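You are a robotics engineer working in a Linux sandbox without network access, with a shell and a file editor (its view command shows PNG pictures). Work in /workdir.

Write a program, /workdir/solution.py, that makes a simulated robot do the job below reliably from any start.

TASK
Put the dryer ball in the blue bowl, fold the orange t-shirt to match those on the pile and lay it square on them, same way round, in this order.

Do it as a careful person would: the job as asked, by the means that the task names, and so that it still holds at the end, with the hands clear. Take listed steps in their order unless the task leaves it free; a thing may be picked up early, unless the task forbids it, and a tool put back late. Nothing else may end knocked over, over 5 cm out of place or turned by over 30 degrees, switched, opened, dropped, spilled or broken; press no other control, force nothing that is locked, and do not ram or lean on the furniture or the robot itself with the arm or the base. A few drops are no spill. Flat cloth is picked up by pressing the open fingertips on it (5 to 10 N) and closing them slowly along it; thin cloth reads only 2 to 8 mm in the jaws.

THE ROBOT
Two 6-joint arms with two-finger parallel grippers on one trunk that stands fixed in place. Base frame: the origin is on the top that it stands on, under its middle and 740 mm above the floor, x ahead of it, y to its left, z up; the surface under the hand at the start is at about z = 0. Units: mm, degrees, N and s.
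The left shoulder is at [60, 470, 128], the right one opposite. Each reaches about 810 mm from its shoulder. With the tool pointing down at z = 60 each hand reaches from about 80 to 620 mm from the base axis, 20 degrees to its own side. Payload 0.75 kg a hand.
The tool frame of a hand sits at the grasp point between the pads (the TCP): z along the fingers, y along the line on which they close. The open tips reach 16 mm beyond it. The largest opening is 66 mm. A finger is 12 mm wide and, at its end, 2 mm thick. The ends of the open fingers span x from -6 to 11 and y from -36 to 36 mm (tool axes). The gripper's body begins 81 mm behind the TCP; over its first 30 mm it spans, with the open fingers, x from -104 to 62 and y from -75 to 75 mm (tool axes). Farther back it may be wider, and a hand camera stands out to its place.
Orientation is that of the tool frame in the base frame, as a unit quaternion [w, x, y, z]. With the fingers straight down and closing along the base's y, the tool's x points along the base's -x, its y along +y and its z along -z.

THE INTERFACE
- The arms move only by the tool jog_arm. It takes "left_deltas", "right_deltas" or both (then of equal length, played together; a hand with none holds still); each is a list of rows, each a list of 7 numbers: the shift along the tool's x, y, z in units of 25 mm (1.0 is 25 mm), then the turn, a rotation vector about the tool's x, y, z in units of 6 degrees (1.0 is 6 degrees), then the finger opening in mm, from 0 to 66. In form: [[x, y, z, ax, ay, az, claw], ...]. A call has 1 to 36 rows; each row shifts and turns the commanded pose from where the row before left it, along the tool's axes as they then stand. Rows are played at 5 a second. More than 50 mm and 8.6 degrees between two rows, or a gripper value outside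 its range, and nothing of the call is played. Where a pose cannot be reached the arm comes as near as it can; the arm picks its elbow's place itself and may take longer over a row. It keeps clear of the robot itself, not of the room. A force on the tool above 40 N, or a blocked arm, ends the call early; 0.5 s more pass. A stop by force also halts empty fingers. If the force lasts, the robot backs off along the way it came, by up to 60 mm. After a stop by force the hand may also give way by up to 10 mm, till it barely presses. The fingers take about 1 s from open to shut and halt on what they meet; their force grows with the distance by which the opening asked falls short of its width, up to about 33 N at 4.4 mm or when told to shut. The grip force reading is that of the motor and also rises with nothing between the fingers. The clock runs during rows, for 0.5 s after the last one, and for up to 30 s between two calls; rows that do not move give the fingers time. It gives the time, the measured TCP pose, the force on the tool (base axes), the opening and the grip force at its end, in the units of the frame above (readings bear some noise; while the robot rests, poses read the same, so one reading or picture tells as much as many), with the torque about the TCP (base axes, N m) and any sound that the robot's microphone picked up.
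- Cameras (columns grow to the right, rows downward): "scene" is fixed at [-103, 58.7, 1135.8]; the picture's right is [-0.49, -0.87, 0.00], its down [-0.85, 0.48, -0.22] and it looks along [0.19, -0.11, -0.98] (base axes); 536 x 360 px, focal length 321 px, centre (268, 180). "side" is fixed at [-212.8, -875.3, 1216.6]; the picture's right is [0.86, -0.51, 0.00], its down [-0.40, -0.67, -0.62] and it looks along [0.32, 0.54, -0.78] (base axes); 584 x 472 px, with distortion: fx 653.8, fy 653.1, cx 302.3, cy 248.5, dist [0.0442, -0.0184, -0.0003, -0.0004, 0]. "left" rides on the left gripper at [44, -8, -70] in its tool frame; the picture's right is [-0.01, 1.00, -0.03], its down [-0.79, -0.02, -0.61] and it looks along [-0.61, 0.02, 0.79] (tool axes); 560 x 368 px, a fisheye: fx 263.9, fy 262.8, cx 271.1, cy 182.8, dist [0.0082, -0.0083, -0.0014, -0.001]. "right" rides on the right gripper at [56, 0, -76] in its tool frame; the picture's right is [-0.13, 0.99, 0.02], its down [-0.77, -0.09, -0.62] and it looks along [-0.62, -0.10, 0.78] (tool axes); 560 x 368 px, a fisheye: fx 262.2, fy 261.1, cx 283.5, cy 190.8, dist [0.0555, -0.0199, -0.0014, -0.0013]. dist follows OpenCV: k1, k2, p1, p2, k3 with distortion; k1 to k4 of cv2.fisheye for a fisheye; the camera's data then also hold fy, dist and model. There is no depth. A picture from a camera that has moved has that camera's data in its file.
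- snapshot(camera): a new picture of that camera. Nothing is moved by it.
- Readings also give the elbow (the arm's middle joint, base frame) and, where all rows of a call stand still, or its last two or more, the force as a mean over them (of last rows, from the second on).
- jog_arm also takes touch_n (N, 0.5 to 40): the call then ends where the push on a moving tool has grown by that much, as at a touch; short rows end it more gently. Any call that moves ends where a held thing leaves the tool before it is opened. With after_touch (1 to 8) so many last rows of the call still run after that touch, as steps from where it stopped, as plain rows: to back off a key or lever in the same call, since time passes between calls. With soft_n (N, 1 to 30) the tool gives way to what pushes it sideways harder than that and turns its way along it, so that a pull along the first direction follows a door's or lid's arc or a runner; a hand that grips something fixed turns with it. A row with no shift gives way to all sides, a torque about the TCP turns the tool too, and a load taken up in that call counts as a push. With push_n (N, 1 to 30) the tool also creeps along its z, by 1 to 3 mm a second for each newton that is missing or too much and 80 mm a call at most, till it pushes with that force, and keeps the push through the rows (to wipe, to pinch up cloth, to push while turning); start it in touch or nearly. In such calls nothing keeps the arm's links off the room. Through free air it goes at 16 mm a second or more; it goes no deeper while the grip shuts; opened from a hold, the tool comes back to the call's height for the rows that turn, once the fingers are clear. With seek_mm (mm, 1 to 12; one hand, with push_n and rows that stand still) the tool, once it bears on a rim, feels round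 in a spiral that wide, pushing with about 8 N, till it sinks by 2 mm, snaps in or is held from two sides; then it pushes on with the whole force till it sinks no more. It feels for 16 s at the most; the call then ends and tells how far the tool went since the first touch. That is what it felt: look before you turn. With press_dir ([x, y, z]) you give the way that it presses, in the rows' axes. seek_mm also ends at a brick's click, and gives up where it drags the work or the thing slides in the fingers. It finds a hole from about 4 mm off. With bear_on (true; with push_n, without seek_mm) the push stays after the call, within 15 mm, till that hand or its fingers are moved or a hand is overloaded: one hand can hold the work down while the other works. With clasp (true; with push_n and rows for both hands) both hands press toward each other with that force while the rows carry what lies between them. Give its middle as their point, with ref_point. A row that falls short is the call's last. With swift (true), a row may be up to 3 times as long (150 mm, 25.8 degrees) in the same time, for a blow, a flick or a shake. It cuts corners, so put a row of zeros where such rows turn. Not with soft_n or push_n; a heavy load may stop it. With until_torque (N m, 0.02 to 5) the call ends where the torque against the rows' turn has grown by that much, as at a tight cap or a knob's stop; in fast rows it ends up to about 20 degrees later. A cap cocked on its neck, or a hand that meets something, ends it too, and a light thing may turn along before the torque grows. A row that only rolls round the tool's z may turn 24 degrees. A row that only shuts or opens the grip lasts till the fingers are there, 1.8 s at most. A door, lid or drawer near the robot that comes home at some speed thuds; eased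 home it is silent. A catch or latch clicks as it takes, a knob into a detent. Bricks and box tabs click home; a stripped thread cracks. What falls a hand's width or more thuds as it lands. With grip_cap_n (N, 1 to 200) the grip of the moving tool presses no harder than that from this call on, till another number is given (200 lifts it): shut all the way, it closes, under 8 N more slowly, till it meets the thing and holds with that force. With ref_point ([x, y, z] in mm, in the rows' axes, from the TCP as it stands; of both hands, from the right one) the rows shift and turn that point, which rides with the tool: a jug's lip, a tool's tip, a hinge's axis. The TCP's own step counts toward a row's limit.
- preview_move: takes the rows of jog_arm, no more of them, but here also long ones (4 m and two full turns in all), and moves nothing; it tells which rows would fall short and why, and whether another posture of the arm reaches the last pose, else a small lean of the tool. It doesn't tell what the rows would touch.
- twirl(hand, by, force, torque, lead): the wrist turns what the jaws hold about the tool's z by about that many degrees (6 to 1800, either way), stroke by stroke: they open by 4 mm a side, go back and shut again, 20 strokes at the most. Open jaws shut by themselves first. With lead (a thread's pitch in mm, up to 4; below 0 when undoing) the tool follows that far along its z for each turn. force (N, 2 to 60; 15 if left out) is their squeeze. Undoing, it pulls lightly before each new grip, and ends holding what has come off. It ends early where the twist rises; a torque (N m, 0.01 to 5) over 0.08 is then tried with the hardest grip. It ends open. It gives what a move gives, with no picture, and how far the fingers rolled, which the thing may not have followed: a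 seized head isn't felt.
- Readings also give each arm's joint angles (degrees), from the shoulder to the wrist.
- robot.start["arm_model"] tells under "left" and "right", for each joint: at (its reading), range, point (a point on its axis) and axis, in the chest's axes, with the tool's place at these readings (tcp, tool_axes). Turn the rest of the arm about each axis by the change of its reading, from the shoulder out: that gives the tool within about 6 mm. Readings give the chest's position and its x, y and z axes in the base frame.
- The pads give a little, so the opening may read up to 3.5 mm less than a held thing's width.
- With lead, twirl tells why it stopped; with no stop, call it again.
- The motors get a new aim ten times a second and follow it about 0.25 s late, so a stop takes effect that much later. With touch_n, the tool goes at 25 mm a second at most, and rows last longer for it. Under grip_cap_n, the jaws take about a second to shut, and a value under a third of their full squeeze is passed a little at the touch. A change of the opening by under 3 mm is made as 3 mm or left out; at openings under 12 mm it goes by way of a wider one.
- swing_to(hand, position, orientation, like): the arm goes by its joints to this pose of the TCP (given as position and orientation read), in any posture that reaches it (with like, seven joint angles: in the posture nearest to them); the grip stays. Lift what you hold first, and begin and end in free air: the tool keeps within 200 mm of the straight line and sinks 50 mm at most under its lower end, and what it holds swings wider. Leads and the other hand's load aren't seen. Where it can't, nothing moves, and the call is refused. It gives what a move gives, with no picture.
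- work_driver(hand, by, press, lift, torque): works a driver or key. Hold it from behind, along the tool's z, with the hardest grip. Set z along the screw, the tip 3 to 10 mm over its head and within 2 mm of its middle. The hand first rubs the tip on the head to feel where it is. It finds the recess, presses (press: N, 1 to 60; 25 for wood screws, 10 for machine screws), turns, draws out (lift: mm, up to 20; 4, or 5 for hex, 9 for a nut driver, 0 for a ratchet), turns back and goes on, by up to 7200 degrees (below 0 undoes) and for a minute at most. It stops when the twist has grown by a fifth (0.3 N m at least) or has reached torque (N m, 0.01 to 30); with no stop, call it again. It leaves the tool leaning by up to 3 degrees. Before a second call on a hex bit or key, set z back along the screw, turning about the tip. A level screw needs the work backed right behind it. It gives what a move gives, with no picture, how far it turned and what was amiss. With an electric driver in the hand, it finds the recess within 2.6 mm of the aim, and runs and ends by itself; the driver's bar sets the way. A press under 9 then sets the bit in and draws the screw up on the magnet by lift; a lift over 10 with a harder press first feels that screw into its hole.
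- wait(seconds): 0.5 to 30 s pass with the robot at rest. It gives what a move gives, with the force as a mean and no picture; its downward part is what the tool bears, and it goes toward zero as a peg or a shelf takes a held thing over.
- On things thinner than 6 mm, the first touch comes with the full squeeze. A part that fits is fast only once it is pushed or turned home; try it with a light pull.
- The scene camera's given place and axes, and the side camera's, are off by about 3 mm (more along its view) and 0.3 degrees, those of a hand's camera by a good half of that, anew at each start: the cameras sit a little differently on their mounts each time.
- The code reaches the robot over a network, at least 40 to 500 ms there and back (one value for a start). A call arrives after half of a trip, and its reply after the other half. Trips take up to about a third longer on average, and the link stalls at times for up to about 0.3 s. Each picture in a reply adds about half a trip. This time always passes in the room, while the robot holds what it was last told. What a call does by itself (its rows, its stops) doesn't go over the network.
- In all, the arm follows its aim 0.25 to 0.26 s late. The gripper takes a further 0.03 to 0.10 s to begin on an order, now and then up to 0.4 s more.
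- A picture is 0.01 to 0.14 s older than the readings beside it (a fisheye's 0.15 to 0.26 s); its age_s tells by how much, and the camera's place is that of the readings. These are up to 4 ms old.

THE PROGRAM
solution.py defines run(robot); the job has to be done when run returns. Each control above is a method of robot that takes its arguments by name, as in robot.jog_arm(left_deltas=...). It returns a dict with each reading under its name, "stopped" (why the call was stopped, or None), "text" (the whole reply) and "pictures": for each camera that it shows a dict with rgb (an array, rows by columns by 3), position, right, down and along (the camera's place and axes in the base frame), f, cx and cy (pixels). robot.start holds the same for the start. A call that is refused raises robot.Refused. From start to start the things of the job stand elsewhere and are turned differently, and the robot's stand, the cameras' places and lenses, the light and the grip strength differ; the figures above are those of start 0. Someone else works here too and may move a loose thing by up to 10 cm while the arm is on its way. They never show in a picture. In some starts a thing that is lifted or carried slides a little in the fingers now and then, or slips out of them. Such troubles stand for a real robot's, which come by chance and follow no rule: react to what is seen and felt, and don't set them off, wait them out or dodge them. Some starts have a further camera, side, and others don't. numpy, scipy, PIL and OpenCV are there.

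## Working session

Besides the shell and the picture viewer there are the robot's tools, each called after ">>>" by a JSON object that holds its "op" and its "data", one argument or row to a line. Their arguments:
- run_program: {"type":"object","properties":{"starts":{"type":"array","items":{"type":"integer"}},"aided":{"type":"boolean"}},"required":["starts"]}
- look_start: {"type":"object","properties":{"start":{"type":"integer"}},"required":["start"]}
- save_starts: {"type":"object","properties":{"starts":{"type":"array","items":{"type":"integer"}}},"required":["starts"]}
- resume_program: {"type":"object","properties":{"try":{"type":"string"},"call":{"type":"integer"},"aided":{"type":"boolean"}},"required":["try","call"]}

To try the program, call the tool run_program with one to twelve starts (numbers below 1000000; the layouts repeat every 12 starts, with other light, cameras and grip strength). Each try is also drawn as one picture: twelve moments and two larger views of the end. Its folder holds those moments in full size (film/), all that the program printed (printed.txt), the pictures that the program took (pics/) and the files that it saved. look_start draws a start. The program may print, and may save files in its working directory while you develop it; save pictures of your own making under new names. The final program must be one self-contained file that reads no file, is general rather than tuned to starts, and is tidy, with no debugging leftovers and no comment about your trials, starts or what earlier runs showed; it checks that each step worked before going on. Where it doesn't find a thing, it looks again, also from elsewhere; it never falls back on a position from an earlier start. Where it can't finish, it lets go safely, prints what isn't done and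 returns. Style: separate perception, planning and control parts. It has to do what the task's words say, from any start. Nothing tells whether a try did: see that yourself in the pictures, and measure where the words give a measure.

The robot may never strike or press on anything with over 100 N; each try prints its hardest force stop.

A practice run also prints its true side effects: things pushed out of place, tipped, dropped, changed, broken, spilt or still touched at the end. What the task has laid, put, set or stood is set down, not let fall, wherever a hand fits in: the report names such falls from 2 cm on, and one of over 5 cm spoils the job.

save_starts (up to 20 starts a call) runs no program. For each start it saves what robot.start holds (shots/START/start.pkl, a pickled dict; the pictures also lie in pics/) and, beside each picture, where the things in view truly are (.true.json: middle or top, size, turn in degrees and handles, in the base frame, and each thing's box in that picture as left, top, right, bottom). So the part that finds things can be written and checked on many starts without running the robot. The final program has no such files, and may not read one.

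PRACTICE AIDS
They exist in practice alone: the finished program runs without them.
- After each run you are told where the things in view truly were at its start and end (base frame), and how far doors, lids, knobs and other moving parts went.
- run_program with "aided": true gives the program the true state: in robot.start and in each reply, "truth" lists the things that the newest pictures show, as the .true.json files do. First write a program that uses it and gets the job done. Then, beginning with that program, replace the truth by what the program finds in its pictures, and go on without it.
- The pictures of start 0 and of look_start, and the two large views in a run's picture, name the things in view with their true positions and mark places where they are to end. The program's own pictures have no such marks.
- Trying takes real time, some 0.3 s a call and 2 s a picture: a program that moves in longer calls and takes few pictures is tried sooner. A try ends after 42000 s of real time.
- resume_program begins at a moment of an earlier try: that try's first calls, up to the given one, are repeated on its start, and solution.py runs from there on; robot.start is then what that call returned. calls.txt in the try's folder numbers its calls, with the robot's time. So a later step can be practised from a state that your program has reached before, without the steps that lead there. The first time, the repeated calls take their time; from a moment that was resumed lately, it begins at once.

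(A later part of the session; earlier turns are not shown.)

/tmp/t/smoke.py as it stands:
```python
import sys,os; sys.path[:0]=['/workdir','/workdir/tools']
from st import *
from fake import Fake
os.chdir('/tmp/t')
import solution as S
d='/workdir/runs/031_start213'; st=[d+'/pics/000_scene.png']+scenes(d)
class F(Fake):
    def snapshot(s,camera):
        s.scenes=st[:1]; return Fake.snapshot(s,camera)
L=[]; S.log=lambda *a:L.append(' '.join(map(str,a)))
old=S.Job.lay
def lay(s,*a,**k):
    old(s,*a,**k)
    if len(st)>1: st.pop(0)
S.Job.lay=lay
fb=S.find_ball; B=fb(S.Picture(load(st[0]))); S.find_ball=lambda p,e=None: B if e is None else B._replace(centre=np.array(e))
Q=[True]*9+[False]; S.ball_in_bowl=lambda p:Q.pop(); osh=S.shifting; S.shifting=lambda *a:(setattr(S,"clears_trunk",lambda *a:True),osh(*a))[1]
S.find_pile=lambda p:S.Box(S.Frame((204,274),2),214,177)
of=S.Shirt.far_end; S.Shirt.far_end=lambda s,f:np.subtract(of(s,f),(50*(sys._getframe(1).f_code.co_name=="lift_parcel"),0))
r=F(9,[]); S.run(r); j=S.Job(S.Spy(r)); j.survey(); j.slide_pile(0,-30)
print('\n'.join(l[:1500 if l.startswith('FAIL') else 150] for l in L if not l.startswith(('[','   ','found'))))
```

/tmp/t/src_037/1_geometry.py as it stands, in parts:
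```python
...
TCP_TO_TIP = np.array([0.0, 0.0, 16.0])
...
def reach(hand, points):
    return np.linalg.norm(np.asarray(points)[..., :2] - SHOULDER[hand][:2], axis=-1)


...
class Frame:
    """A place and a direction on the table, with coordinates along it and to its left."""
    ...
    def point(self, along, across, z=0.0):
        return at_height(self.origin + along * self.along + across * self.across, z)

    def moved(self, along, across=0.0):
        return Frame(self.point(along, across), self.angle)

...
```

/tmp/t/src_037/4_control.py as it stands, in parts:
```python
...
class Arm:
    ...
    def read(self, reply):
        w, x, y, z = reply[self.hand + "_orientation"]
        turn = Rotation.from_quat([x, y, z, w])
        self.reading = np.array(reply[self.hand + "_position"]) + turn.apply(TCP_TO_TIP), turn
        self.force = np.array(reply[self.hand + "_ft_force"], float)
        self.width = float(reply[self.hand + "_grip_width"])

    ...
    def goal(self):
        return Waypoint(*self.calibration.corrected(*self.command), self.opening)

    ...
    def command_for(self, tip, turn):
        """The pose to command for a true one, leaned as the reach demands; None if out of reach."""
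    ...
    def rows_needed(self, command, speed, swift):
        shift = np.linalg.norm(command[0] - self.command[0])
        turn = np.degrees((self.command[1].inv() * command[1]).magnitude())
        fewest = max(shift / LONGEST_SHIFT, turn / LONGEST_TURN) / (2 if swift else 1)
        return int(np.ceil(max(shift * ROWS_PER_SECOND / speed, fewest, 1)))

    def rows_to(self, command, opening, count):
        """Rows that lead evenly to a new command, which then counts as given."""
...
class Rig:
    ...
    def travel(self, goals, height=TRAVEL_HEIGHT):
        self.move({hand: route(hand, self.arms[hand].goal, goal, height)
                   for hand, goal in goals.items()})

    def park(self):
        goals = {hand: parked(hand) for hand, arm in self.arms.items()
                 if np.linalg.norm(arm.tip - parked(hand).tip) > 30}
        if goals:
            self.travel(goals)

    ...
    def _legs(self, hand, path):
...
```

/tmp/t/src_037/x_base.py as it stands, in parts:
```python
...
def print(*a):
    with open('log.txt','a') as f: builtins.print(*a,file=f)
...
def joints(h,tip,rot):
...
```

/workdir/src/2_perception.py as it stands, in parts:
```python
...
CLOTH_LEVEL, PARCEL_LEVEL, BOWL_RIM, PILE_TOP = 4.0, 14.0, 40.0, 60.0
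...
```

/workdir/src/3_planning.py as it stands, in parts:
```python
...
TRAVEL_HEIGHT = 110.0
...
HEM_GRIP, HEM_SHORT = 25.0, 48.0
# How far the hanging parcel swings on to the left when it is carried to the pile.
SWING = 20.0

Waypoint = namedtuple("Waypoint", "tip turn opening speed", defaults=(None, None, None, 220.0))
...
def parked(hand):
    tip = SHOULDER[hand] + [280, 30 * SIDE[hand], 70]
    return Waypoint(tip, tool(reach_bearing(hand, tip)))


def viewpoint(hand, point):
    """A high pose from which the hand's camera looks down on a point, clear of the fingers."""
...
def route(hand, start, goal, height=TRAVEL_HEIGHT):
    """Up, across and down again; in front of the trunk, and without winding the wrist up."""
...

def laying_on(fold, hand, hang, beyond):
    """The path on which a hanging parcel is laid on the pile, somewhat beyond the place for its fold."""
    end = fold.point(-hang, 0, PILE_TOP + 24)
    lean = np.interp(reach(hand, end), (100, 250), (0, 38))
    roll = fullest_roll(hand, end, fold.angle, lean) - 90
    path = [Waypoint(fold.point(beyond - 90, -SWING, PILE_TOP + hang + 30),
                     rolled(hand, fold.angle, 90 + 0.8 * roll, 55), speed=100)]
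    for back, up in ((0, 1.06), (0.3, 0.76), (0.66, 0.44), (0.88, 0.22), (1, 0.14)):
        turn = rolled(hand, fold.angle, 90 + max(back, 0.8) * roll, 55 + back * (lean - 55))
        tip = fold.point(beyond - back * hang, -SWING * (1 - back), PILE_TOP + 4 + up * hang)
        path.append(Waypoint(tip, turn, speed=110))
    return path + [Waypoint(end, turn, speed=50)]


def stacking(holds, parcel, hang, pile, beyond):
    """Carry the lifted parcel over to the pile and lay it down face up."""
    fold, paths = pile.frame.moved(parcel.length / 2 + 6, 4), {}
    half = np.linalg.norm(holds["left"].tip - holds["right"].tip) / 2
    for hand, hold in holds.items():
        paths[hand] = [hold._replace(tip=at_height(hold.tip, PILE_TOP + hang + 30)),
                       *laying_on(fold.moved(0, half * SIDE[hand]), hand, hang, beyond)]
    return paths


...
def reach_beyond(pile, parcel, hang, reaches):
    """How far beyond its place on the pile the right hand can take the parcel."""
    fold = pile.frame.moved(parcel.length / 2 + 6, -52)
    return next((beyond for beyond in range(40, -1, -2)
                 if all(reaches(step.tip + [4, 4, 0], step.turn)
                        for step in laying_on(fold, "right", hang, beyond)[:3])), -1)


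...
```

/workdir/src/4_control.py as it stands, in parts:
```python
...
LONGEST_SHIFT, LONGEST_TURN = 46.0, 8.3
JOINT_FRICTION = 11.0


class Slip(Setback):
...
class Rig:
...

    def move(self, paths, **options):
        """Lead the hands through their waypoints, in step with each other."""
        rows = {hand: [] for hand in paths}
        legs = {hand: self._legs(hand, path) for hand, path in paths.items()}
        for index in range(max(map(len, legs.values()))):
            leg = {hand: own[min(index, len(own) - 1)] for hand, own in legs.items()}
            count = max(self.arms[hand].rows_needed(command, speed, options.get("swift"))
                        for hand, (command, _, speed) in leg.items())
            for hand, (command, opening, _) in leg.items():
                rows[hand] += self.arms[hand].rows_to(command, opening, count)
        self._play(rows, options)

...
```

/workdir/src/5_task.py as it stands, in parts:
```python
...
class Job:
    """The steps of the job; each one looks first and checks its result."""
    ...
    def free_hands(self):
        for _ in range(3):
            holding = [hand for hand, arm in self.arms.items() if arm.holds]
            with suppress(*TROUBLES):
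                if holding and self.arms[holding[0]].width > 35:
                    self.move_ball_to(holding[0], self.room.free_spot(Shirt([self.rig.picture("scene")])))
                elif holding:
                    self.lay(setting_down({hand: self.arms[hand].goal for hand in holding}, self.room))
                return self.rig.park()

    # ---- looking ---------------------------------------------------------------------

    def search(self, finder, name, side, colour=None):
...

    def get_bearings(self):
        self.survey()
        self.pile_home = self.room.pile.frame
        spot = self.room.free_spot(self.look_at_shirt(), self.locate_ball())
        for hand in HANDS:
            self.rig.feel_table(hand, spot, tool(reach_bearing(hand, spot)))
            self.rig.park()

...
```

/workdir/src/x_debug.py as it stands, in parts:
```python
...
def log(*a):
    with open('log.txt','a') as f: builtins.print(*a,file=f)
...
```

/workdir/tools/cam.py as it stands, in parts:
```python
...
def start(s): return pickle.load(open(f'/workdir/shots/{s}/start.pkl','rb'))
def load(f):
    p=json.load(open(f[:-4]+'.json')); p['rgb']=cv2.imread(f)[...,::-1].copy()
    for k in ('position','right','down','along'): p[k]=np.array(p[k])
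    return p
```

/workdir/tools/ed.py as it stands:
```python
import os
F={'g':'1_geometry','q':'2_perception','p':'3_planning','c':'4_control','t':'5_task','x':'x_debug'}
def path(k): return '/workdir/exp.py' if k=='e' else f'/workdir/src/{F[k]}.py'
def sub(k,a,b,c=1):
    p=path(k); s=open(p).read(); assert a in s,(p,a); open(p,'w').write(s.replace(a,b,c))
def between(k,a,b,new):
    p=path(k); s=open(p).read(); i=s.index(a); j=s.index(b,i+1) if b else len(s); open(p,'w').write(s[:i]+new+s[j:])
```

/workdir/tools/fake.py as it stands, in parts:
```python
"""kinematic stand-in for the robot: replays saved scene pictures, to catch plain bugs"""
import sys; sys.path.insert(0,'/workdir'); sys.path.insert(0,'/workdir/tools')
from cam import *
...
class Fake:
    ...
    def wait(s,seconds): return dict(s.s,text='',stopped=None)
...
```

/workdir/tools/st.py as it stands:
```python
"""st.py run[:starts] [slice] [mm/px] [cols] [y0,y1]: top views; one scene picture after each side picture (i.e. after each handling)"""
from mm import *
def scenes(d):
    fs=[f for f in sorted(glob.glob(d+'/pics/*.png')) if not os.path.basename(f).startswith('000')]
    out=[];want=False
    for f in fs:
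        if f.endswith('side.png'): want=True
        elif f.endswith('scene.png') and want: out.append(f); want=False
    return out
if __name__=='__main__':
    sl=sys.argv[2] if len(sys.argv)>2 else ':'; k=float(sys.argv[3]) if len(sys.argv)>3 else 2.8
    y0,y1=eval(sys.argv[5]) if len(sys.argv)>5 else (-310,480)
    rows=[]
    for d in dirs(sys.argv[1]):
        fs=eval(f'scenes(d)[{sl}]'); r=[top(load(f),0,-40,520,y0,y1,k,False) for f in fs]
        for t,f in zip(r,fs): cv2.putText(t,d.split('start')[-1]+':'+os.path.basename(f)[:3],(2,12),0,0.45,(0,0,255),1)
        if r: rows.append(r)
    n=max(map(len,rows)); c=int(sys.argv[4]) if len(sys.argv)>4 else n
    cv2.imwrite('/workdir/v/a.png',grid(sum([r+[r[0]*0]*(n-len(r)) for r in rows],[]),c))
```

```bash
cd /workdir; sed -n '/^class Posture/,/^class Picture/p' src/1_geometry.py; python - <<'E'
import pickle,glob,numpy as np
np.set_printoptions(suppress=True,precision=1,linewidth=200)
R=[]
for s in list(range(80))+[276]:
    try: d=pickle.load(open(f'/workdir/shots/{s}/start.pkl','rb'))
    except Exception as e: print(s,e); continue
    R.append([s,*d['left_position'],*d['left_joint angles'],*d['right_position'],*d['right_joint angles']])
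R=np.array(R); print(R[np.argsort(R[:,7])[:6]]); print(R.min(0)); print(R.max(0))
for j in d['arm_model']['left']['joints'] if 'joints' in d['arm_model']['left'] else [d['arm_model']['left']]: print(j)
E
```

```text
class Posture:
    """The elbow-up posture of an arm for a pose of its fingertips."""

    def __init__(self, hand, tip, turn):
        _, closing, fingers = turn.as_matrix().T
        shoulder = SHOULDER[hand]
        wrist = np.asarray(tip, float) - WRIST_TO_TIP * fingers
        span = wrist - shoulder
        self.stretch = float(np.linalg.norm(span))
        length = min(self.stretch, UPPER_ARM + FOREARM - 0.1)
        rise = np.arctan2(span[2], np.hypot(span[0], span[1]))
        upper = rise + np.arccos((UPPER_ARM**2 + length**2 - FOREARM**2) / (2 * UPPER_ARM * length))
        outward = unit(at_height(span, 0))
        hinge = np.cross(UP, outward)
        elbow = shoulder + UPPER_ARM * (np.cos(upper) * outward + np.sin(upper) * UP)
        forearm = unit(wrist - elbow)
        wrist_hinge = unit(np.cross(forearm, fingers))
        self.upper_arm_rise = np.degrees(upper)
        self.wrist_bend = np.degrees(np.arccos(np.clip(forearm @ fingers, -1, 1)))
        self.bent_down = np.cross(forearm, fingers) @ hinge > -0.15
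        self.roll = np.degrees(np.arctan2(np.cross(wrist_hinge, closing) @ fingers,
                                          wrist_hinge @ closing))
        self.axes = np.array([UP, hinge, hinge, forearm, wrist_hinge, fingers])
        self.pivots = np.array([shoulder, shoulder, elbow, wrist, wrist, wrist])

    def feasible(self):
        return (self.stretch < 595 and self.upper_arm_rise > 10 and self.bent_down
                and 20 < self.wrist_bend < 123 and abs(self.roll) < 172)

    def twists(self):
        """The hand's twist (turn, shift) for an offset of each joint and of the arm's foot."""
        return np.block([[self.axes.T, np.zeros((3, 3))],
                         [np.cross(self.pivots, self.axes).T, np.eye(3)]])


class Picture:
[[ 276.   289.3   -7.1  207.4   64.3   51.3    0.    11.3    0.1  119.8   64.   353.7 -368.3  298.5   19.1   -7.4    0.    84.8    0.1  103.3   18.9]
 [  23.   287.9   -6.6  217.7   64.4   49.3    0.    13.2    0.1  118.6   64.1  383.2 -302.6  243.8   27.4    1.5    0.    85.2    0.1   94.2   27.2]
 [   9.   351.7   31.1  220.6   56.4   48.6    0.    14.     0.   118.4   56.1  341.5 -241.1  267.1   39.2    1.8    0.    80.3    0.    98.8   39. ]
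 [  60.   288.1   -3.7  222.2   64.3   47.7    0.    15.3    0.1  118.    63.9  273.1 -224.3  316.1   49.    -3.6    0.    77.2    0.1  107.3   48.8]
 [  62.   350.9   29.7  216.5   56.5   46.6    0.    18.7    0.   115.8   56.1  358.9 -298.9  218.6   29.8   -2.2    0.    94.5    0.    88.6   29.6]
 [  36.   350.8   34.2  222.4   56.3   44.9    0.    20.7    0.   115.4   55.9  284.3 -306.5  338.8   36.   -11.4    0.    80.9    0.1  111.3   35.9]]
[   0.   283.8   -7.1  203.6    0.1   -4.     0.    11.3   -0.1   85.4    0.   262.2 -475.1  212.9   -1.1  -23.9    0.    43.2   -0.1   88.6   -1.1]
[276.  396.9 470.  317.6  64.4  51.3   0.   99.2   0.1 119.8  64.1 421.  -56.  345.   61.   33.7   0.  108.1   0.3 112.7  60.8]
{'at': [64.31, 51.34, 0.0, 11.27, 0.06, 119.85, 63.97], 'range': [[-175.0, 175.0], [-104.0, 70.0], [0.0, 0.0], [2.0, 178.0], [-175.0, 175.0], [-105.0, 126.0], [-175.0, 175.0]], 'point': [[60.0, 470.0, -48.0], [60.0, 470.0, 0.0], [60.0, 470.0, 0.0], [177.7, 225.4, 140.9], [254.6, 65.3, 232.9], [293.1, -14.7, 278.9], [291.1, -10.7, 174.3]], 'axis': [[0.0, 0.0, -1.0], [0.9012, 0.4334, 0.0], [0.0, 0.0, 0.0], [0.9012, 0.4334, 0.0], [-0.3849, 0.8002, -0.46], [0.9014, 0.433, -0.001], [0.0195, -0.0384, 0.9991]], 'slides': [False, False, False, False, False, False, False], 'tcp': [289.3, -7.0, 79.4], 'tool_axes': [[-0.9998, 0.0054, 0.019], [0.0061, 0.9993, 0.0382], [-0.0187, 0.0383, -0.9991]]}
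```

```bash
cd /workdir; cp -r src /tmp/t/src_039; cp exp.py /tmp/t/exp_full.py; cat > /tmp/t/e4.py <<'E'
import sys; sys.path.insert(0,'/workdir/tools')
from ed import *
sub('c','''    def move(self, paths, **options):''','''    def unjam(self, hand):
        """Park an arm by its joints, which works even where they are at their ends."""
        arm = self.arms[hand]
        tip, turn = arm.command_for(*parked(hand)[:2])
        with suppress(self.robot.Refused):
            reply = self.robot.swing_to(hand=hand, position=(tip - turn.apply(TCP_TO_TIP)).tolist(),
                                        orientation=np.roll(turn.as_quat(), 1).tolist(), like=EASY_POSTURE)
            arm.read(reply)
            arm.command = arm.reading if reply["stopped"] else (tip, turn)

    def move(self, paths, **options):''')
sub('c','JOINT_FRICTION = 11.0\n','JOINT_FRICTION = 11.0\nEASY_POSTURE = [0, 0, 0, 90, 0, 90, 0]\n')
E
python /tmp/t/e4.py; cat > exp.py <<'E'
def go(robot):
    j=Job(robot); rig=j.rig; a=rig.arms['left']; c0=a.command
    legs=rig._legs('left',route('left',a.goal,parked('left'))); rows=[]
    for c,o,s in legs: rows+=a.rows_to(c,o,a.rows_needed(c,s,False))
    a.command=c0
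    log(np.array(rows)[:4]); log(robot.r.preview_move(left_deltas=rows)['text'][:400])
    try: rig.park()
    except Setback: pass
    for k in range(2):
        rig.unjam('left'); log(robot.r.wait(seconds=.5)['left_joint angles'])
        for d in ([60,0,0],[-60,0,0],[0,60,0],[0,-60,0],[0,0,60],[0,0,-60]):
            t=a.goal.tip; rig.move({'left':[Waypoint(t+d),Waypoint(t)]}); log((a.reading[1]*a.command[1].inv()).as_rotvec(degrees=True))
        rig.travel({'left':viewpoint('left',np.array([300,60.]))})
E
./mk
```

```text
unused ['START', 'real_run']
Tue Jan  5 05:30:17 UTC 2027
```

>>> {"op": "run_program", "data": {
  "starts": [276],
  "aided": true
}}

```text
start 276: the program ran to its end; ended at 37 s after 20 calls; force stops 0; side effects: none; picture: runs/041_start276/film.png
truly, at the start (base frame, mm): dryer ball middle [100.0, 258.0, 27.0], turned 71.0 degrees; blue bowl top [272.0, -494.0, 3.0], turned 97.0 degrees; orange t-shirt middle [270.0, -110.0, 20.0], its own corners (two of the hem, then the upper outer ends) [[311.0, -108.0, 2.0], [319.0, -85.0, 1.0], [238.0, -19.0, 1.0], [392.0, -172.0, 1.0]], the middle of its top edge [281.0, -158.0, 1.0], 28% lying open; enamel bowl middle [272.0, -494.0, 19.0], turned 97.0 degrees; folded t-shirt middle [336.0, 383.0, 51.0], turned 91.0 degrees; folded t-shirt middle [328.0, 375.0, 30.0], turned 92.0 degrees; folded t-shirt middle [334.0, 384.0, 10.0], turned 89.0 degrees
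truly, at the end (base frame, mm): dryer ball middle [100.0, 258.0, 27.0], turned 71.0 degrees; blue bowl top [272.0, -494.0, 3.0], turned 97.0 degrees; orange t-shirt middle [270.0, -110.0, 20.0], its own corners (two of the hem, then the upper outer ends) [[311.0, -108.0, 2.0], [319.0, -85.0, 1.0], [238.0, -19.0, 1.0], [392.0, -172.0, 1.0]], the middle of its top edge [281.0, -158.0, 1.0], 28% lying open; enamel bowl middle [272.0, -494.0, 19.0], turned 97.0 degrees; folded t-shirt middle [336.0, 383.0, 51.0], turned 91.0 degrees; folded t-shirt middle [328.0, 375.0, 30.0], turned 92.0 degrees; folded t-shirt middle [334.0, 384.0, 10.0], turned 89.0 degrees
```

```bash
cd /workdir; cut -c1-330 runs/040_start276/log.txt
```

```text
cut: runs/040_start276/log.txt: No such file or directory
```

```bash
cd /workdir; cut -c1-420 runs/041_start276/log.txt
```

```text
[[ 0.   0.   0.   0.6 -0.3  0.  65.9]
 [-0.2  1.7 -0.1 -0.   0.   0.2 65.9]
 [-0.1  1.7 -0.1 -0.   0.   0.2 65.9]
 [-0.1  1.7 -0.  -0.   0.   0.2 65.9]]
every row is in reach
[1 4s/3] go/park l[571 494 236] e[231 -6 38] F[0 0 0] w65.9 L2 | r[ 341 -500 199] e[1 0 1] F[ 2 -1 1] w65.9 L1
   !! ['stopped in row 14 (left hand): the arm was blocked; the commanded pose is now the measured one']
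SETBACK a move was cut short (stopped in row 14 (left hand): the arm was blocked; the commanded pose is now the measured one) ['park', 'travel', 'move', '_play']
[2 7s/4] go/unjam l[340 499 192] e[-231 5 -44] F[6 0 2] w65.9 L1 | r[ 341 -500 199] e[0 0 0] F[2 0 1] w65.9 L0
[-6.0, -13.7, 0.0, 108.6, 0.2, 86.3, 0.2]
[3 10s/6] run/go l[340 499 193] e[ 0 -1 -5] F[6 0 2] w65.9 L1
[-0.2  1.   0.2]
[4 11s/7] run/go l[336 500 191] e[-4 0 -7] F[-6 -1 -3] w65.9 L1
[-0.3  1.1  0.1]
[5 13s/8] run/go l[340 502 191] e[ 0 2 -7] F[8 0 3] w65.9 L1
[-0.1  1.3 -0. ]
[6 14s/9] run/go l[339 498 192] e[-1 -2 -6] F[1 0 0] w65.9 L1
[-0.2  1.1  0.3]
[7 16s/10] run/go l[341 500 196] e[ 1 0 -2] F[3 0 4] w65.9 L1
[-0.   0.7  0.1]
[8 17s/11] run/go l[338 500 187] e[ -2 0 -11] F[ 1 0 -4] w65.9 L2
[-0.2  1.7  0.2]
[9 20s/13] run/go l[300 96 342] e[ 0 1 -8] F[-7 7 -9] w65.9 L19
[10 23s/15] go/unjam l[340 499 193] e[ 40 404 -158] F[7 1 2] w65.9 L1 | r[ 341 -500 199] e[0 0 0] F[1 0 1] w65.9 L0
[-5.8, -13.5, 0.0, 108.4, -0.1, 86.4, 0.2]
[11 26s/17] run/go l[340 498 193] e[ 0 -2 -5] F[7 0 2] w65.9 L1
[ 0.1  1.1 -0. ]
[12 27s/18] run/go l[334 501 192] e[-6 1 -6] F[-5 0 -2] w65.9 L1
[ 0.1  1.1 -0.2]
[13 29s/19] run/go l[341 501 192] e[ 1 1 -6] F[8 1 2] w65.9 L1
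[-0.   0.9 -0.2]
[14 30s/20] run/go l[339 499 192] e[-1 -1 -6] F[5 1 0] w65.9 L1
[-0.1  1.  -0. ]
[15 32s/21] run/go l[340 500 195] e[ 0 0 -3] F[4 1 3] w65.9 L1
[-0.   0.7 -0. ]
[16 33s/22] run/go l[338 500 188] e[ -2 0 -10] F[ 0 1 -4] w65.9 L2
[-0.2  1.6 -0. ]
[17 37s/24] run/go l[300 96 343] e[ 0 1 -7] F[-6 8 -8] w65.9 L19
```

```bash
cd /workdir; cp /tmp/t/exp_full.py exp.py; cat > /tmp/t/e5.py <<'E'
import sys; sys.path.insert(0,'/workdir/tools')
from ed import *
between('c','    def unjam(','    def move(','''    def swing_aside(self):
        """Park the empty, raised hands by their joints. Unlike rows, this bends a straightened arm."""
        for hand, arm in self.arms.items():
            if arm.holds or arm.tip[2] < TRAVEL_HEIGHT - 15:
                continue
            tip, turn = arm.command_for(*parked(hand)[:2])
            position, orientation = tip - turn.apply(TCP_TO_TIP), np.roll(turn.as_quat(), 1)
            with suppress(self.robot.Refused):
                reply = self.robot.swing_to(hand=hand, position=position.tolist(),
                                            orientation=orientation.tolist(), like=EASY_POSTURE)
                arm.read(reply)
                arm.command = arm.reading if reply["stopped"] else (tip, turn)

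''')
sub('t','''                return self.rig.park()

''','''                return self.rig.park()
            self.rig.swing_aside()

''')
sub('t','''    def get_bearings(self):
''','''    def get_bearings(self):
        self.rig.swing_aside()
''')
E
python /tmp/t/e5.py; for s in 282 281 285 280 283; do echo $s; grep -A8 'stack/carry' runs/039_start$s/log.txt | grep '^\[' | cut -d' ' -f3- | cut -c1-170 | sed -n '1,4p'; done
```

```text
282
stack/carry l[317 307 91] e[33 -5 7] F[ 7 -2 -2] w5.3 L40 | r[306 185 92] e[31 0 8] F[0 0 2] w6.1 L38
stack/carry l[283 310 87] e[-1 -2 3] F[ 8 -3 -2] w5.3 L40 | r[278 186 74] e[ 4 1 -10] F[10 19 2] w6.3 L37
stack/catch_up l[282 310 87] e[-2 -2 3] F[ 6 -2 -2] w5.3 L40 | r[276 185 74] e[ 5 0 -9] F[ 9 18 2] w6.5 L37
_lg/let_go l[283 311 86] e[-1 -1 2] F[5 0 0] w24.3 L40 | r[273 184 71] e[ 2 -2 -12] F[3 6 0] w24.3 L36
281
stack/carry l[308 331 94] e[ 45 -12 11] F[ 8 -2 -2] w6.2 L37 | r[291 212 99] e[45 -5 15] F[-2 -4 1] w6.8 L41
stack/carry l[263 337 84] e[ 0 -6 0] F[ 7 -2 -1] w6.2 L36 | r[249 219 84] e[3 2 0] F[ -5 -15 -2] w6.8 L38
stack/catch_up l[263 337 84] e[ 1 -6 0] F[ 8 -3 -2] w6.2 L36 | r[249 219 84] e[6 2 0] F[ -3 -11 -1] w6.8 L38
_lg/let_go l[263 339 84] e[ 1 -4 0] F[ 6 -1 0] w24.2 L36 | r[248 219 83] e[ 5 2 -1] F[ 0 -4 1] w23.7 L38
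285
stack/carry l[195 338 89] e[34 -5 6] F[ 5 -6 2] w6.1 L17 | r[200 216 90] e[34 6 6] F[-3 -9 -1] w7.4 L37
stack/carry l[162 337 86] e[ 2 -5 2] F[ 5 -8 0] w6.1 L17 | r[173 214 78] e[ 8 4 -6] F[ 5 23 2] w7.7 L37
stack/catch_up l[161 336 86] e[ 2 -6 2] F[ 6 -7 0] w6.1 L17 | r[168 214 77] e[11 4 -6] F[ 4 23 3] w7.7 L37
_lg/let_go l[159 340 85] e[ 0 -2 1] F[ 4 -3 1] w24.3 L16 | r[167 211 72] e[ 9 1 -12] F[ 4 20 2] w24.0 L36
280
stack/carry l[264 349 89] e[25 -8 6] F[ 6 -5 0] w7.3 L31 | r[248 226 92] e[21 1 8] F[ -5 -13 -1] w7.9 L43
stack/carry l[241 351 86] e[ 1 -5 3] F[ 6 -7 0] w7.3 L31 | r[223 228 84] e[-3 3 0] F[ 4 15 0] w7.9 L41
stack/catch_up l[238 351 86] e[ 1 -5 2] F[ 7 -6 0] w7.5 L31 | r[223 228 84] e[-6 3 0] F[-2 -3 -1] w7.9 L41
_lg/let_go l[238 357 84] e[0 0 0] F[ 6 -1 0] w24.4 L30 | r[228 225 86] e[-1 0 2] F[ -5 -18 -2] w23.8 L40
283
stack/carry l[326 332 97] e[ 43 -11 13] F[ 8 -3 -1] w7.3 L39 | r[310 208 101] e[41 -3 17] F[-1 -2 2] w7.3 L44
stack/carry l[282 337 85] e[-2 -6 2] F[ 8 -4 -1] w7.3 L38 | r[272 213 78] e[ 3 1 -6] F[ 7 18 0] w7.6 L41
stack/catch_up l[281 337 85] e[-3 -6 1] F[ 7 -4 -2] w7.3 L38 | r[271 213 77] e[ 5 1 -7] F[ 9 24 2] w7.6 L41
_lg/let_go l[283 340 85] e[-1 -2 1] F[ 4 0 -3] w24.1 L38 | r[270 211 74] e[ 3 -1 -10] F[ 2 8 -2] w23.4 L40
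```

```bash
cd /workdir; cat > /tmp/t/e6.py <<'E'
import sys; sys.path.insert(0,'/workdir/tools')
from ed import *
sub('p','''    end = fold.point(-hang, 0, PILE_TOP + 24)
''','''    # A stretched arm sags as it draws back.
    end = fold.point(-hang, 0, PILE_TOP + np.interp(reach(hand, fold.origin), (400, 700), (25, 31)))
''')
sub('p','''def laying_on(''','''def fold_place(pile, parcel):
    """A frame on the pile where the parcel's fold is aimed at."""
    return Frame(pile.frame.origin, pile.frame.angle - TWIST).moved(parcel.length / 2 + 3, 2)


def laying_on(''')
sub('p','pile.frame.moved(parcel.length / 2 + 6, 4)','fold_place(pile, parcel)')
sub('p','pile.frame.moved(parcel.length / 2 + 6, -52)','fold_place(pile, parcel).moved(0, -55)')
sub('p','''# How far the hanging parcel swings on to the left when it is carried to the pile.
SWING = 20.0''','''# How far the hanging parcel swings and turns on to the left when it is carried to the pile.
SWING, TWIST = 18.0, 2.0''')
E
python /tmp/t/e6.py; ./mk; python /tmp/t/pl.py | grep -c FAIL; cd tools; grep -n "def " fake.py; python /tmp/t/smoke.py | grep FAIL
```

```text
unused ['START']
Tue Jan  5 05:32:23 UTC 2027
0
7:    def __init__(s,st,scenes):
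9:    def jog_arm(s,**k):
21:    def wait(s,seconds): return dict(s.s,text='',stopped=None)
22:    def snapshot(s,camera):
FAIL AttributeError("'F' object has no attribute 'swing_to'")
FAIL Traceback (most recent call last):
```

```bash
cd /workdir/tools; sed -n 7,20p fake.py; sed -i "21a\    def swing_to(s,hand,position,orientation,like): s.s[hand+'_position']=position; s.s[hand+'_orientation']=orientation; return s.wait(0)" fake.py; python /tmp/t/smoke.py | grep -c FAIL
```

```text
    def __init__(s,st,scenes):
        s.start=start(st); s.s=dict(s.start); s.scenes=list(scenes)
    def jog_arm(s,**k):
        n=0
        for h in ('left','right'):
            if h+'_deltas' not in k: continue
            q=s.s[h+'_orientation']; r=R.from_quat([*q[1:],q[0]]); p=np.array(s.s[h+'_position']); n=len(k[h+'_deltas']); assert 1<=n<=36
            for row in k[h+'_deltas']:
                row=np.array(row); assert np.linalg.norm(row[:3])<=2 and np.linalg.norm(row[3:6])*6<=8.6 and 0<=row[6]<=66,row
                p=p+r.apply(row[:3]*25); r=r*R.from_rotvec(row[3:6]*6,degrees=True)
            q=r.as_quat(); s.s[h+'_orientation']=[q[3],*q[:3]]; s.s[h+'_position']=p; s.cap=k.get('grip_cap_n',getattr(s,'cap',200)); s.s[h+'_grip_width']=max(50 if s.cap==14 else 3,row[6])
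            s.s[h+'_ft_force']=[0,0,9 if (p+r.apply([0,0,16]))[2]<(72 if p[1]>120 and row[6]==0 and s.cap>14 else 8) else 0]
        s.s['time_s']+=n/5+0.7
        return dict(s.s,text='',stopped=None)
0
```

>>> {"op": "run_program", "data": {
  "starts": [288,289,290,291,292,293,294,295,296,297,298,299]
}}

```text
start 288: the program ran to its end; ended at 371 s after 214 calls; force stops 0; side effects: none; picture: runs/042_start288/film.png
truly, at the start (base frame, mm): dryer ball middle [100.0, 258.0, 27.0], turned 71.0 degrees; blue bowl top [272.0, -494.0, 3.0], turned 97.0 degrees; orange t-shirt middle [270.0, -110.0, 20.0], its own corners (two of the hem, then the upper outer ends) [[311.0, -109.0, 2.0], [319.0, -85.0, 1.0], [238.0, -19.0, 1.0], [392.0, -172.0, 1.0]], the middle of its top edge [281.0, -158.0, 1.0], 28% lying open; folded t-shirt middle [336.0, 383.0, 51.0], turned 91.0 degrees; folded t-shirt middle [328.0, 375.0, 30.0], turned 92.0 degrees; folded t-shirt middle [334.0, 384.0, 10.0], turned 89.0 degrees; enamel bowl middle [272.0, -494.0, 19.0], turned 97.0 degrees; side brush middle [265.0, 832.0, 41.0], turned 88.0 degrees
truly, at the end (base frame, mm): dryer ball middle [273.0, -489.0, 31.0], turned -14.0 degrees; blue bowl top [272.0, -494.0, 3.0], turned 97.0 degrees; orange t-shirt middle [343.0, 375.0, 74.0], its own corners (two of the hem, then the upper outer ends) [[270.0, 359.0, 73.0], [270.0, 389.0, 71.0], [343.0, 333.0, 75.0], [292.0, 400.0, 76.0]], the middle of its top edge [232.0, 361.0, 64.0], 27% lying open; folded t-shirt middle [322.0, 378.0, 51.0], turned 98.0 degrees; enamel bowl middle [272.0, -494.0, 19.0], turned 97.0 degrees; folded t-shirt middle [325.0, 367.0, 30.0], turned 95.0 degrees;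 folded t-shirt middle [330.0, 372.0, 10.0], turned 93.0 degrees; side brush middle [265.0, 832.0, 41.0], turned 88.0 degrees; side brush middle [105.0, 838.0, 41.0], turned 88.0 degrees

start 289: the program ran to its end; ended at 479 s after 303 calls; force stops 0; side effects: none; picture: runs/042_start289/film.png
truly, at the start (base frame, mm): dryer ball middle [56.0, 200.0, 26.0], turned -123.0 degrees; blue bowl top [237.0, -402.0, 3.0], turned 83.0 degrees; orange t-shirt middle [157.0, -86.0, 20.0], its own corners (two of the hem, then the upper outer ends) [[199.0, -91.0, 2.0], [209.0, -69.0, 0.0], [139.0, 8.0, 0.0], [269.0, -166.0, 1.0]], the middle of its top edge [161.0, -135.0, 0.0], 28% lying open; enamel bowl middle [237.0, -402.0, 20.0], turned 83.0 degrees; folded t-shirt middle [291.0, 293.0, 51.0], turned 96.0 degrees; folded t-shirt middle [285.0, 283.0, 30.0], turned 97.0 degrees; folded t-shirt middle [289.0, 289.0, 9.0], turned 95.0 degrees; side brush middle [284.0, 767.0, 39.0], turned 84.0 degrees
truly, at the end (base frame, mm): dryer ball middle [240.0, -401.0, 30.0], turned -126.0 degrees; blue bowl top [238.0, -402.0, 3.0], turned 83.0 degrees; orange t-shirt middle [306.0, -33.0, 2.0], its own corners (two of the hem, then the upper outer ends) [[91.0, 78.0, 7.0], [80.0, -126.0, 10.0], [381.0, -247.0, 2.0], [436.0, 37.0, 4.0]], the middle of its top edge [468.0, -30.0, -43.0], 78% lying open; enamel bowl middle [238.0, -402.0, 20.0], turned 83.0 degrees; folded t-shirt middle [291.0, 293.0, 51.0], turned 96.0 degrees; folded t-shirt middle [285.0, 283.0, 30.0], turned 97.0 degrees; folded t-shirt middle [289.0, 289.0, 9.0], turned 95.0 degrees; side brush middle [284.0, 767.0, 39.0], turned 84.0 degrees; side brush middle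 [125.0, 784.0, 39.0], turned 84.0 degrees
Not done: folding the t-shirt and laying it on the pile (the t-shirt could not be spread out).
Not done: squaring the t-shirt up on the pile.

start 290: the program ran to its end; ended at 350 s after 219 calls; force stops 0; side effects: none; picture: runs/042_start290/film.png
truly, at the start (base frame, mm): dryer ball middle [105.0, 292.0, 21.0], turned 118.0 degrees; blue bowl top [294.0, -416.0, -2.0], turned 52.0 degrees; orange t-shirt middle [205.0, -49.0, 15.0], its own corners (two of the hem, then the upper outer ends) [[239.0, -72.0, -4.0], [259.0, -58.0, -4.0], [233.0, 43.0, -5.0], [267.0, -171.0, -4.0]], the middle of its top edge [185.0, -94.0, -5.0], 29% lying open; enamel bowl middle [294.0, -416.0, 13.0], turned 52.0 degrees; folded t-shirt middle [301.0, 358.0, 46.0], turned 93.0 degrees; folded t-shirt middle [294.0, 351.0, 25.0], turned 95.0 degrees; folded t-shirt middle [300.0, 360.0, 4.0], turned 92.0 degrees
truly, at the end (base frame, mm): dryer ball middle [291.0, -414.0, 25.0], turned 44.0 degrees; blue bowl top [294.0, -416.0, -2.0], turned 52.0 degrees; orange t-shirt middle [310.0, 349.0, 70.0], its own corners (two of the hem, then the upper outer ends) [[239.0, 320.0, 58.0], [227.0, 381.0, 59.0], [275.0, 334.0, 80.0], [271.0, 309.0, 75.0]], the middle of its top edge [221.0, 331.0, 58.0], 27% lying open; enamel bowl middle [294.0, -416.0, 13.0], turned 52.0 degrees; folded t-shirt middle [297.0, 356.0, 46.0], turned 100.0 degrees; folded t-shirt middle [293.0, 345.0, 25.0], turned 100.0 degrees; folded t-shirt middle [297.0, 351.0, 4.0], turned 98.0 degrees; side brush middle [196.0, 818.0, 36.0], turned 92.0 degrees

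start 291: the program ran to its end; ended at 332 s after 214 calls; force stops 0; side effects: none; picture: runs/042_start291/film.png
truly, at the start (base frame, mm): dryer ball middle [18.0, 328.0, 21.0], turned -59.0 degrees; blue bowl top [158.0, -292.0, 0.0], turned 103.0 degrees; orange t-shirt middle [242.0, -38.0, 17.0], its own corners (two of the hem, then the upper outer ends) [[281.0, -51.0, -1.0], [296.0, -32.0, -2.0], [244.0, 59.0, -3.0], [334.0, -139.0, -2.0]], the middle of its top edge [235.0, -86.0, -3.0], 29% lying open; folded t-shirt middle [233.0, 254.0, 48.0], turned 107.0 degrees; folded t-shirt middle [229.0, 243.0, 27.0], turned 108.0 degrees; folded t-shirt middle [232.0, 250.0, 6.0], turned 105.0 degrees; enamel bowl middle [158.0, -292.0, 17.0], turned 103.0 degrees
truly, at the end (base frame, mm): dryer ball middle [159.0, -297.0, 25.0], turned -57.0 degrees; blue bowl top [158.0, -294.0, 0.0], turned 105.0 degrees; orange t-shirt middle [252.0, 252.0, 72.0], its own corners (two of the hem, then the upper outer ends) [[181.0, 234.0, 76.0], [178.0, 254.0, 72.0], [236.0, 206.0, 72.0], [200.0, 271.0, 69.0]], the middle of its top edge [151.0, 236.0, 62.0], 27% lying open; folded t-shirt middle [241.0, 253.0, 48.0], turned 102.0 degrees; folded t-shirt middle [233.0, 241.0, 27.0], turned 104.0 degrees; enamel bowl middle [158.0, -294.0, 17.0], turned 105.0 degrees; folded t-shirt middle [236.0, 245.0, 6.0], turned 102.0 degrees; side brush middle [139.0, 863.0, 34.0], turned 95.0 degrees

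start 292: the program ran to its end; ended at 122 s after 80 calls; force stops 4, the hardest at 62 N; side effects: none; picture: runs/042_start292/film.png
truly, at the start (base frame, mm): dryer ball middle [73.0, 311.0, 24.0], turned 72.0 degrees; blue bowl top [357.0, -252.0, 4.0], turned 75.0 degrees; orange t-shirt middle [249.0, 45.0, 21.0], its own corners (two of the hem, then the upper outer ends) [[280.0, 17.0, 2.0], [301.0, 28.0, 1.0], [290.0, 132.0, 1.0], [293.0, -85.0, 2.0]], the middle of its top edge [224.0, 3.0, 1.0], 28% lying open; folded t-shirt middle [284.0, 332.0, 52.0], turned 89.0 degrees; folded t-shirt middle [276.0, 326.0, 31.0], turned 90.0 degrees; folded t-shirt middle [283.0, 334.0, 10.0], turned 88.0 degrees; enamel bowl middle [357.0, -252.0, 20.0], turned 75.0 degrees
truly, at the end (base frame, mm): dryer ball middle [140.0, 300.0, 24.0], turned 72.0 degrees; blue bowl top [357.0, -252.0, 4.0], turned 75.0 degrees; orange t-shirt middle [249.0, 45.0, 21.0], its own corners (two of the hem, then the upper outer ends) [[280.0, 17.0, 2.0], [301.0, 28.0, 1.0], [290.0, 132.0, 1.0], [293.0, -85.0, 2.0]], the middle of its top edge [224.0, 3.0, 1.0], 28% lying open; folded t-shirt middle [291.0, 327.0, 52.0], turned 87.0 degrees; folded t-shirt middle [278.0, 325.0, 31.0], turned 90.0 degrees; folded t-shirt middle [285.0, 334.0, 10.0], turned 88.0 degrees; enamel bowl middle [357.0, -252.0, 20.0], turned 75.0 degrees
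Not done: putting the dryer ball in the blue bowl (a move was cut short (stopped in row 6 (left hand): the force on the tool passed its limit at 49 N (the readings are from after the stop); the commanded pose is now the measured one)).
Not done: folding the t-shirt and laying it on the pile.
Not done: squaring the t-shirt up on the pile.

start 293: the program ran to its end; ended at 362 s after 220 calls; force stops 0; side effects: none; picture: runs/042_start293/film.png
truly, at the start (base frame, mm): dryer ball middle [72.0, 268.0, 24.0], turned 17.0 degrees; blue bowl top [266.0, -323.0, 2.0], turned 69.0 degrees; orange t-shirt middle [296.0, -90.0, 18.0], its own corners (two of the hem, then the upper outer ends) [[328.0, -117.0, 0.0], [349.0, -104.0, -1.0], [333.0, -1.0, -1.0], [346.0, -218.0, -1.0]], the middle of its top edge [272.0, -133.0, -1.0], 29% lying open; folded t-shirt middle [307.0, 313.0, 50.0], turned 84.0 degrees; folded t-shirt middle [301.0, 312.0, 28.0], turned 85.0 degrees; enamel bowl middle [266.0, -323.0, 17.0], turned 69.0 degrees; folded t-shirt middle [308.0, 320.0, 8.0], turned 82.0 degrees
truly, at the end (base frame, mm): dryer ball middle [265.0, -323.0, 27.0], turned -25.0 degrees; blue bowl top [266.0, -323.0, 2.0], turned 69.0 degrees; orange t-shirt middle [317.0, 309.0, 72.0], its own corners (two of the hem, then the upper outer ends) [[247.0, 274.0, 64.0], [245.0, 342.0, 70.0], [306.0, 291.0, 74.0], [252.0, 300.0, 72.0]], the middle of its top edge [199.0, 309.0, 70.0], 28% lying open; folded t-shirt middle [302.0, 314.0, 50.0], turned 89.0 degrees; folded t-shirt middle [303.0, 309.0, 28.0], turned 87.0 degrees; enamel bowl middle [266.0, -323.0, 17.0], turned 69.0 degrees; folded t-shirt middle [309.0, 314.0, 8.0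], turned 85.0 degrees; side brush middle [228.0, 834.0, 35.0], turned 89.0 degrees

start 294: the program ran to its end; ended at 403 s after 247 calls; force stops 0; side effects: none; picture: runs/042_start294/film.png
truly, at the start (base frame, mm): dryer ball middle [23.0, 187.0, 17.0], turned -88.0 degrees; blue bowl top [364.0, -310.0, -6.0], turned 94.0 degrees; orange t-shirt middle [180.0, -134.0, 11.0], its own corners (two of the hem, then the upper outer ends) [[211.0, -162.0, -7.0], [232.0, -150.0, -8.0], [219.0, -46.0, -9.0], [226.0, -264.0, -8.0]], the middle of its top edge [155.0, -177.0, -8.0], 28% lying open; enamel bowl middle [364.0, -310.0, 11.0], turned 94.0 degrees; folded t-shirt middle [313.0, 358.0, 42.0], turned 102.0 degrees; folded t-shirt middle [307.0, 350.0, 21.0], turned 103.0 degrees; folded t-shirt middle [311.0, 355.0, 0.0], turned 100.0 degrees
truly, at the end (base frame, mm): dryer ball middle [356.0, -315.0, 21.0], turned -134.0 degrees; blue bowl top [362.0, -311.0, -6.0], turned 94.0 degrees; orange t-shirt middle [323.0, 347.0, 66.0], its own corners (two of the hem, then the upper outer ends) [[263.0, 303.0, 62.0], [244.0, 357.0, 68.0], [297.0, 314.0, 70.0], [280.0, 292.0, 73.0]], the middle of its top edge [225.0, 338.0, 54.0], 29% lying open; folded t-shirt middle [312.0, 352.0, 42.0], turned 103.0 degrees; folded t-shirt middle [307.0, 345.0, 21.0], turned 104.0 degrees; folded t-shirt middle [311.0, 346.0, 0.0], turned 101.0 degrees; enamel bowl middle [362.0, -311.0, 11.0], turned 94.0 degrees; side brush middle [273.0, 803.0, 33.0], turned 87.0 degrees; side brush middle [114.0, 812.0, 33.0], turned 87.0 degrees

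start 295: the program ran to its end; ended at 379 s after 240 calls; force stops 1, the hardest at 40 N; side effects: none; picture: runs/042_start295/film.png
truly, at the start (base frame, mm): dryer ball middle [33.0, 269.0, 16.0], turned -140.0 degrees; blue bowl top [150.0, -222.0, -6.0], turned 103.0 degrees; orange t-shirt middle [242.0, 55.0, 11.0], its own corners (two of the hem, then the upper outer ends) [[281.0, 40.0, -7.0], [297.0, 59.0, -8.0], [248.0, 151.0, -9.0], [330.0, -50.0, -8.0]], the middle of its top edge [233.0, 7.0, -8.0], 29% lying open; folded t-shirt middle [318.0, 385.0, 42.0], turned 100.0 degrees; folded t-shirt middle [312.0, 374.0, 21.0], turned 101.0 degrees; folded t-shirt middle [316.0, 382.0, 0.0], turned 98.0 degrees; enamel bowl middle [150.0, -222.0, 9.0], turned 103.0 degrees
truly, at the end (base frame, mm): dryer ball middle [146.0, -226.0, 20.0], turned -134.0 degrees; blue bowl top [150.0, -222.0, -6.0], turned 103.0 degrees; orange t-shirt middle [323.0, 385.0, 66.0], its own corners (two of the hem, then the upper outer ends) [[253.0, 341.0, 58.0], [245.0, 390.0, 60.0], [281.0, 420.0, 74.0], [277.0, 419.0, 64.0]], the middle of its top edge [208.0, 357.0, 54.0], 28% lying open; folded t-shirt middle [324.0, 383.0, 42.0], turned 98.0 degrees; folded t-shirt middle [318.0, 374.0, 21.0], turned 99.0 degrees; folded t-shirt middle [322.0, 374.0, 0.0], turned 98.0 degrees; enamel bowl middle [150.0, -222.0, 9.0], turned 103.0 degrees

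start 296: the program ran to its end; ended at 373 s after 220 calls; force stops 0; side effects: none; picture: runs/042_start296/film.png
truly, at the start (base frame, mm): dryer ball middle [11.0, 204.0, 25.0], turned -77.0 degrees; blue bowl top [224.0, -253.0, 3.0], turned 101.0 degrees; orange t-shirt middle [243.0, 22.0, 20.0], its own corners (two of the hem, then the upper outer ends) [[284.0, 13.0, 1.0], [297.0, 34.0, 0.0], [236.0, 118.0, 0.0], [346.0, -69.0, 1.0]], the middle of its top edge [242.0, -27.0, 0.0], 29% lying open; folded t-shirt middle [305.0, 393.0, 51.0], turned 89.0 degrees; folded t-shirt middle [297.0, 386.0, 30.0], turned 90.0 degrees; enamel bowl middle [224.0, -253.0, 19.0], turned 101.0 degrees; folded t-shirt middle [305.0, 394.0, 9.0], turned 88.0 degrees
truly, at the end (base frame, mm): dryer ball middle [209.0, -250.0, 29.0], turned -79.0 degrees; blue bowl top [219.0, -252.0, 3.0], turned 101.0 degrees; orange t-shirt middle [300.0, 393.0, 75.0], its own corners (two of the hem, then the upper outer ends) [[242.0, 377.0, 69.0], [239.0, 418.0, 73.0], [248.0, 458.0, 77.0], [254.0, 402.0, 73.0]], the middle of its top edge [177.0, 393.0, 61.0], 30% lying open; folded t-shirt middle [294.0, 390.0, 51.0], turned 93.0 degrees; folded t-shirt middle [292.0, 381.0, 30.0], turned 92.0 degrees; folded t-shirt middle [297.0, 387.0, 9.0], turned 89.0 degrees; enamel bowl middle [219.0, -252.0, 19.0], turned 101.0 degrees; side brush middle [245.0, 907.0, 40.0], turned 88.0 degrees

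start 297: the program ran to its end; ended at 371 s after 222 calls; force stops 0; side effects: none; picture: runs/042_start297/film.png
truly, at the start (base frame, mm): dryer ball middle [-4.0, 279.0, 23.0], turned 82.0 degrees; blue bowl top [240.0, -349.0, 2.0], turned 61.0 degrees; orange t-shirt middle [230.0, 13.0, 19.0], its own corners (two of the hem, then the upper outer ends) [[270.0, 0.0, 1.0], [285.0, 20.0, -1.0], [231.0, 109.0, -1.0], [325.0, -87.0, 0.0]], the middle of its top edge [225.0, -36.0, -1.0], 29% lying open; folded t-shirt middle [204.0, 274.0, 50.0], turned 92.0 degrees; folded t-shirt middle [196.0, 268.0, 29.0], turned 93.0 degrees; folded t-shirt middle [204.0, 277.0, 8.0], turned 90.0 degrees; enamel bowl middle [240.0, -349.0, 18.0], turned 61.0 degrees
truly, at the end (base frame, mm): dryer ball middle [238.0, -352.0, 27.0], turned 59.0 degrees; blue bowl top [240.0, -349.0, 2.0], turned 61.0 degrees; orange t-shirt middle [220.0, 283.0, 73.0], its own corners (two of the hem, then the upper outer ends) [[151.0, 270.0, 67.0], [137.0, 329.0, 74.0], [213.0, 262.0, 80.0], [173.0, 316.0, 65.0]], the middle of its top edge [110.0, 274.0, 65.0], 28% lying open; enamel bowl middle [240.0, -349.0, 18.0], turned 61.0 degrees; folded t-shirt middle [192.0, 272.0, 50.0], turned 91.0 degrees; folded t-shirt middle [195.0, 267.0, 29.0], turned 93.0 degrees; folded t-shirt middle [203.0, 276.0, 8.0], turned 90.0 degrees; side brush middle [192.0, 840.0, 39.0], turned 91.0 degrees

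start 298: the program ran to its end; ended at 323 s after 191 calls; force stops 0; side effects: none; picture: runs/042_start298/film.png
truly, at the start (base frame, mm): dryer ball middle [-5.0, 331.0, 19.0], turned 40.0 degrees; blue bowl top [257.0, -308.0, -2.0], turned 53.0 degrees; orange t-shirt middle [179.0, -21.0, 15.0], its own corners (two of the hem, then the upper outer ends) [[221.0, -27.0, -3.0], [232.0, -6.0, -4.0], [165.0, 74.0, -5.0], [289.0, -104.0, -4.0]], the middle of its top edge [182.0, -70.0, -4.0], 29% lying open; enamel bowl middle [257.0, -308.0, 15.0], turned 53.0 degrees; folded t-shirt middle [281.0, 317.0, 46.0], turned 80.0 degrees; folded t-shirt middle [275.0, 320.0, 25.0], turned 81.0 degrees; folded t-shirt middle [282.0, 324.0, 4.0], turned 79.0 degrees
truly, at the end (base frame, mm): dryer ball middle [252.0, -309.0, 23.0], turned 79.0 degrees; blue bowl top [256.0, -309.0, -2.0], turned 53.0 degrees; orange t-shirt middle [288.0, 321.0, 72.0], its own corners (two of the hem, then the upper outer ends) [[211.0, 312.0, 66.0], [226.0, 338.0, 68.0], [264.0, 266.0, 71.0], [275.0, 379.0, 69.0]], the middle of its top edge [170.0, 324.0, 58.0], 26% lying open; folded t-shirt middle [268.0, 320.0, 46.0], turned 85.0 degrees; folded t-shirt middle [275.0, 320.0, 25.0], turned 81.0 degrees; folded t-shirt middle [282.0, 324.0, 4.0], turned 79.0 degrees; enamel bowl middle [256.0, -309.0, 15.0], turned 53.0 degrees; side brush middle [211.0, 829.0, 36.0], turned 90.0 degrees

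start 299: the program ran to its end; ended at 521 s after 290 calls; force stops 0; side effects: none; picture: runs/042_start299/film.png
truly, at the start (base frame, mm): dryer ball middle [52.0, 163.0, 23.0], turned 119.0 degrees; blue bowl top [221.0, -325.0, 0.0], turned 64.0 degrees; orange t-shirt middle [160.0, -83.0, 17.0], its own corners (two of the hem, then the upper outer ends) [[192.0, -110.0, -1.0], [213.0, -98.0, -3.0], [197.0, 6.0, -3.0], [210.0, -211.0, -2.0]], the middle of its top edge [136.0, -127.0, -3.0], 29% lying open; enamel bowl middle [221.0, -325.0, 17.0], turned 64.0 degrees; folded t-shirt middle [272.0, 296.0, 48.0], turned 105.0 degrees; folded t-shirt middle [267.0, 287.0, 27.0], turned 106.0 degrees; folded t-shirt middle [271.0, 292.0, 6.0], turned 104.0 degrees
truly, at the end (base frame, mm): dryer ball middle [215.0, -318.0, 27.0], turned 131.0 degrees; blue bowl top [220.0, -320.0, 0.0], turned 69.0 degrees; orange t-shirt middle [284.0, 323.0, 72.0], its own corners (two of the hem, then the upper outer ends) [[226.0, 284.0, 65.0], [231.0, 328.0, 68.0], [254.0, 277.0, 78.0], [227.0, 334.0, 72.0]], the middle of its top edge [178.0, 276.0, 60.0], 30% lying open; folded t-shirt middle [269.0, 311.0, 48.0], turned 108.0 degrees; folded t-shirt middle [271.0, 305.0, 27.0], turned 109.0 degrees; folded t-shirt middle [274.0, 309.0, 6.0], turned 106.0 degrees; enamel bowl middle [220.0, -320.0, 17.0], turned 69.0 degrees; side brush middle [192.0, 838.0, 34.0], turned 91.0 degrees
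```

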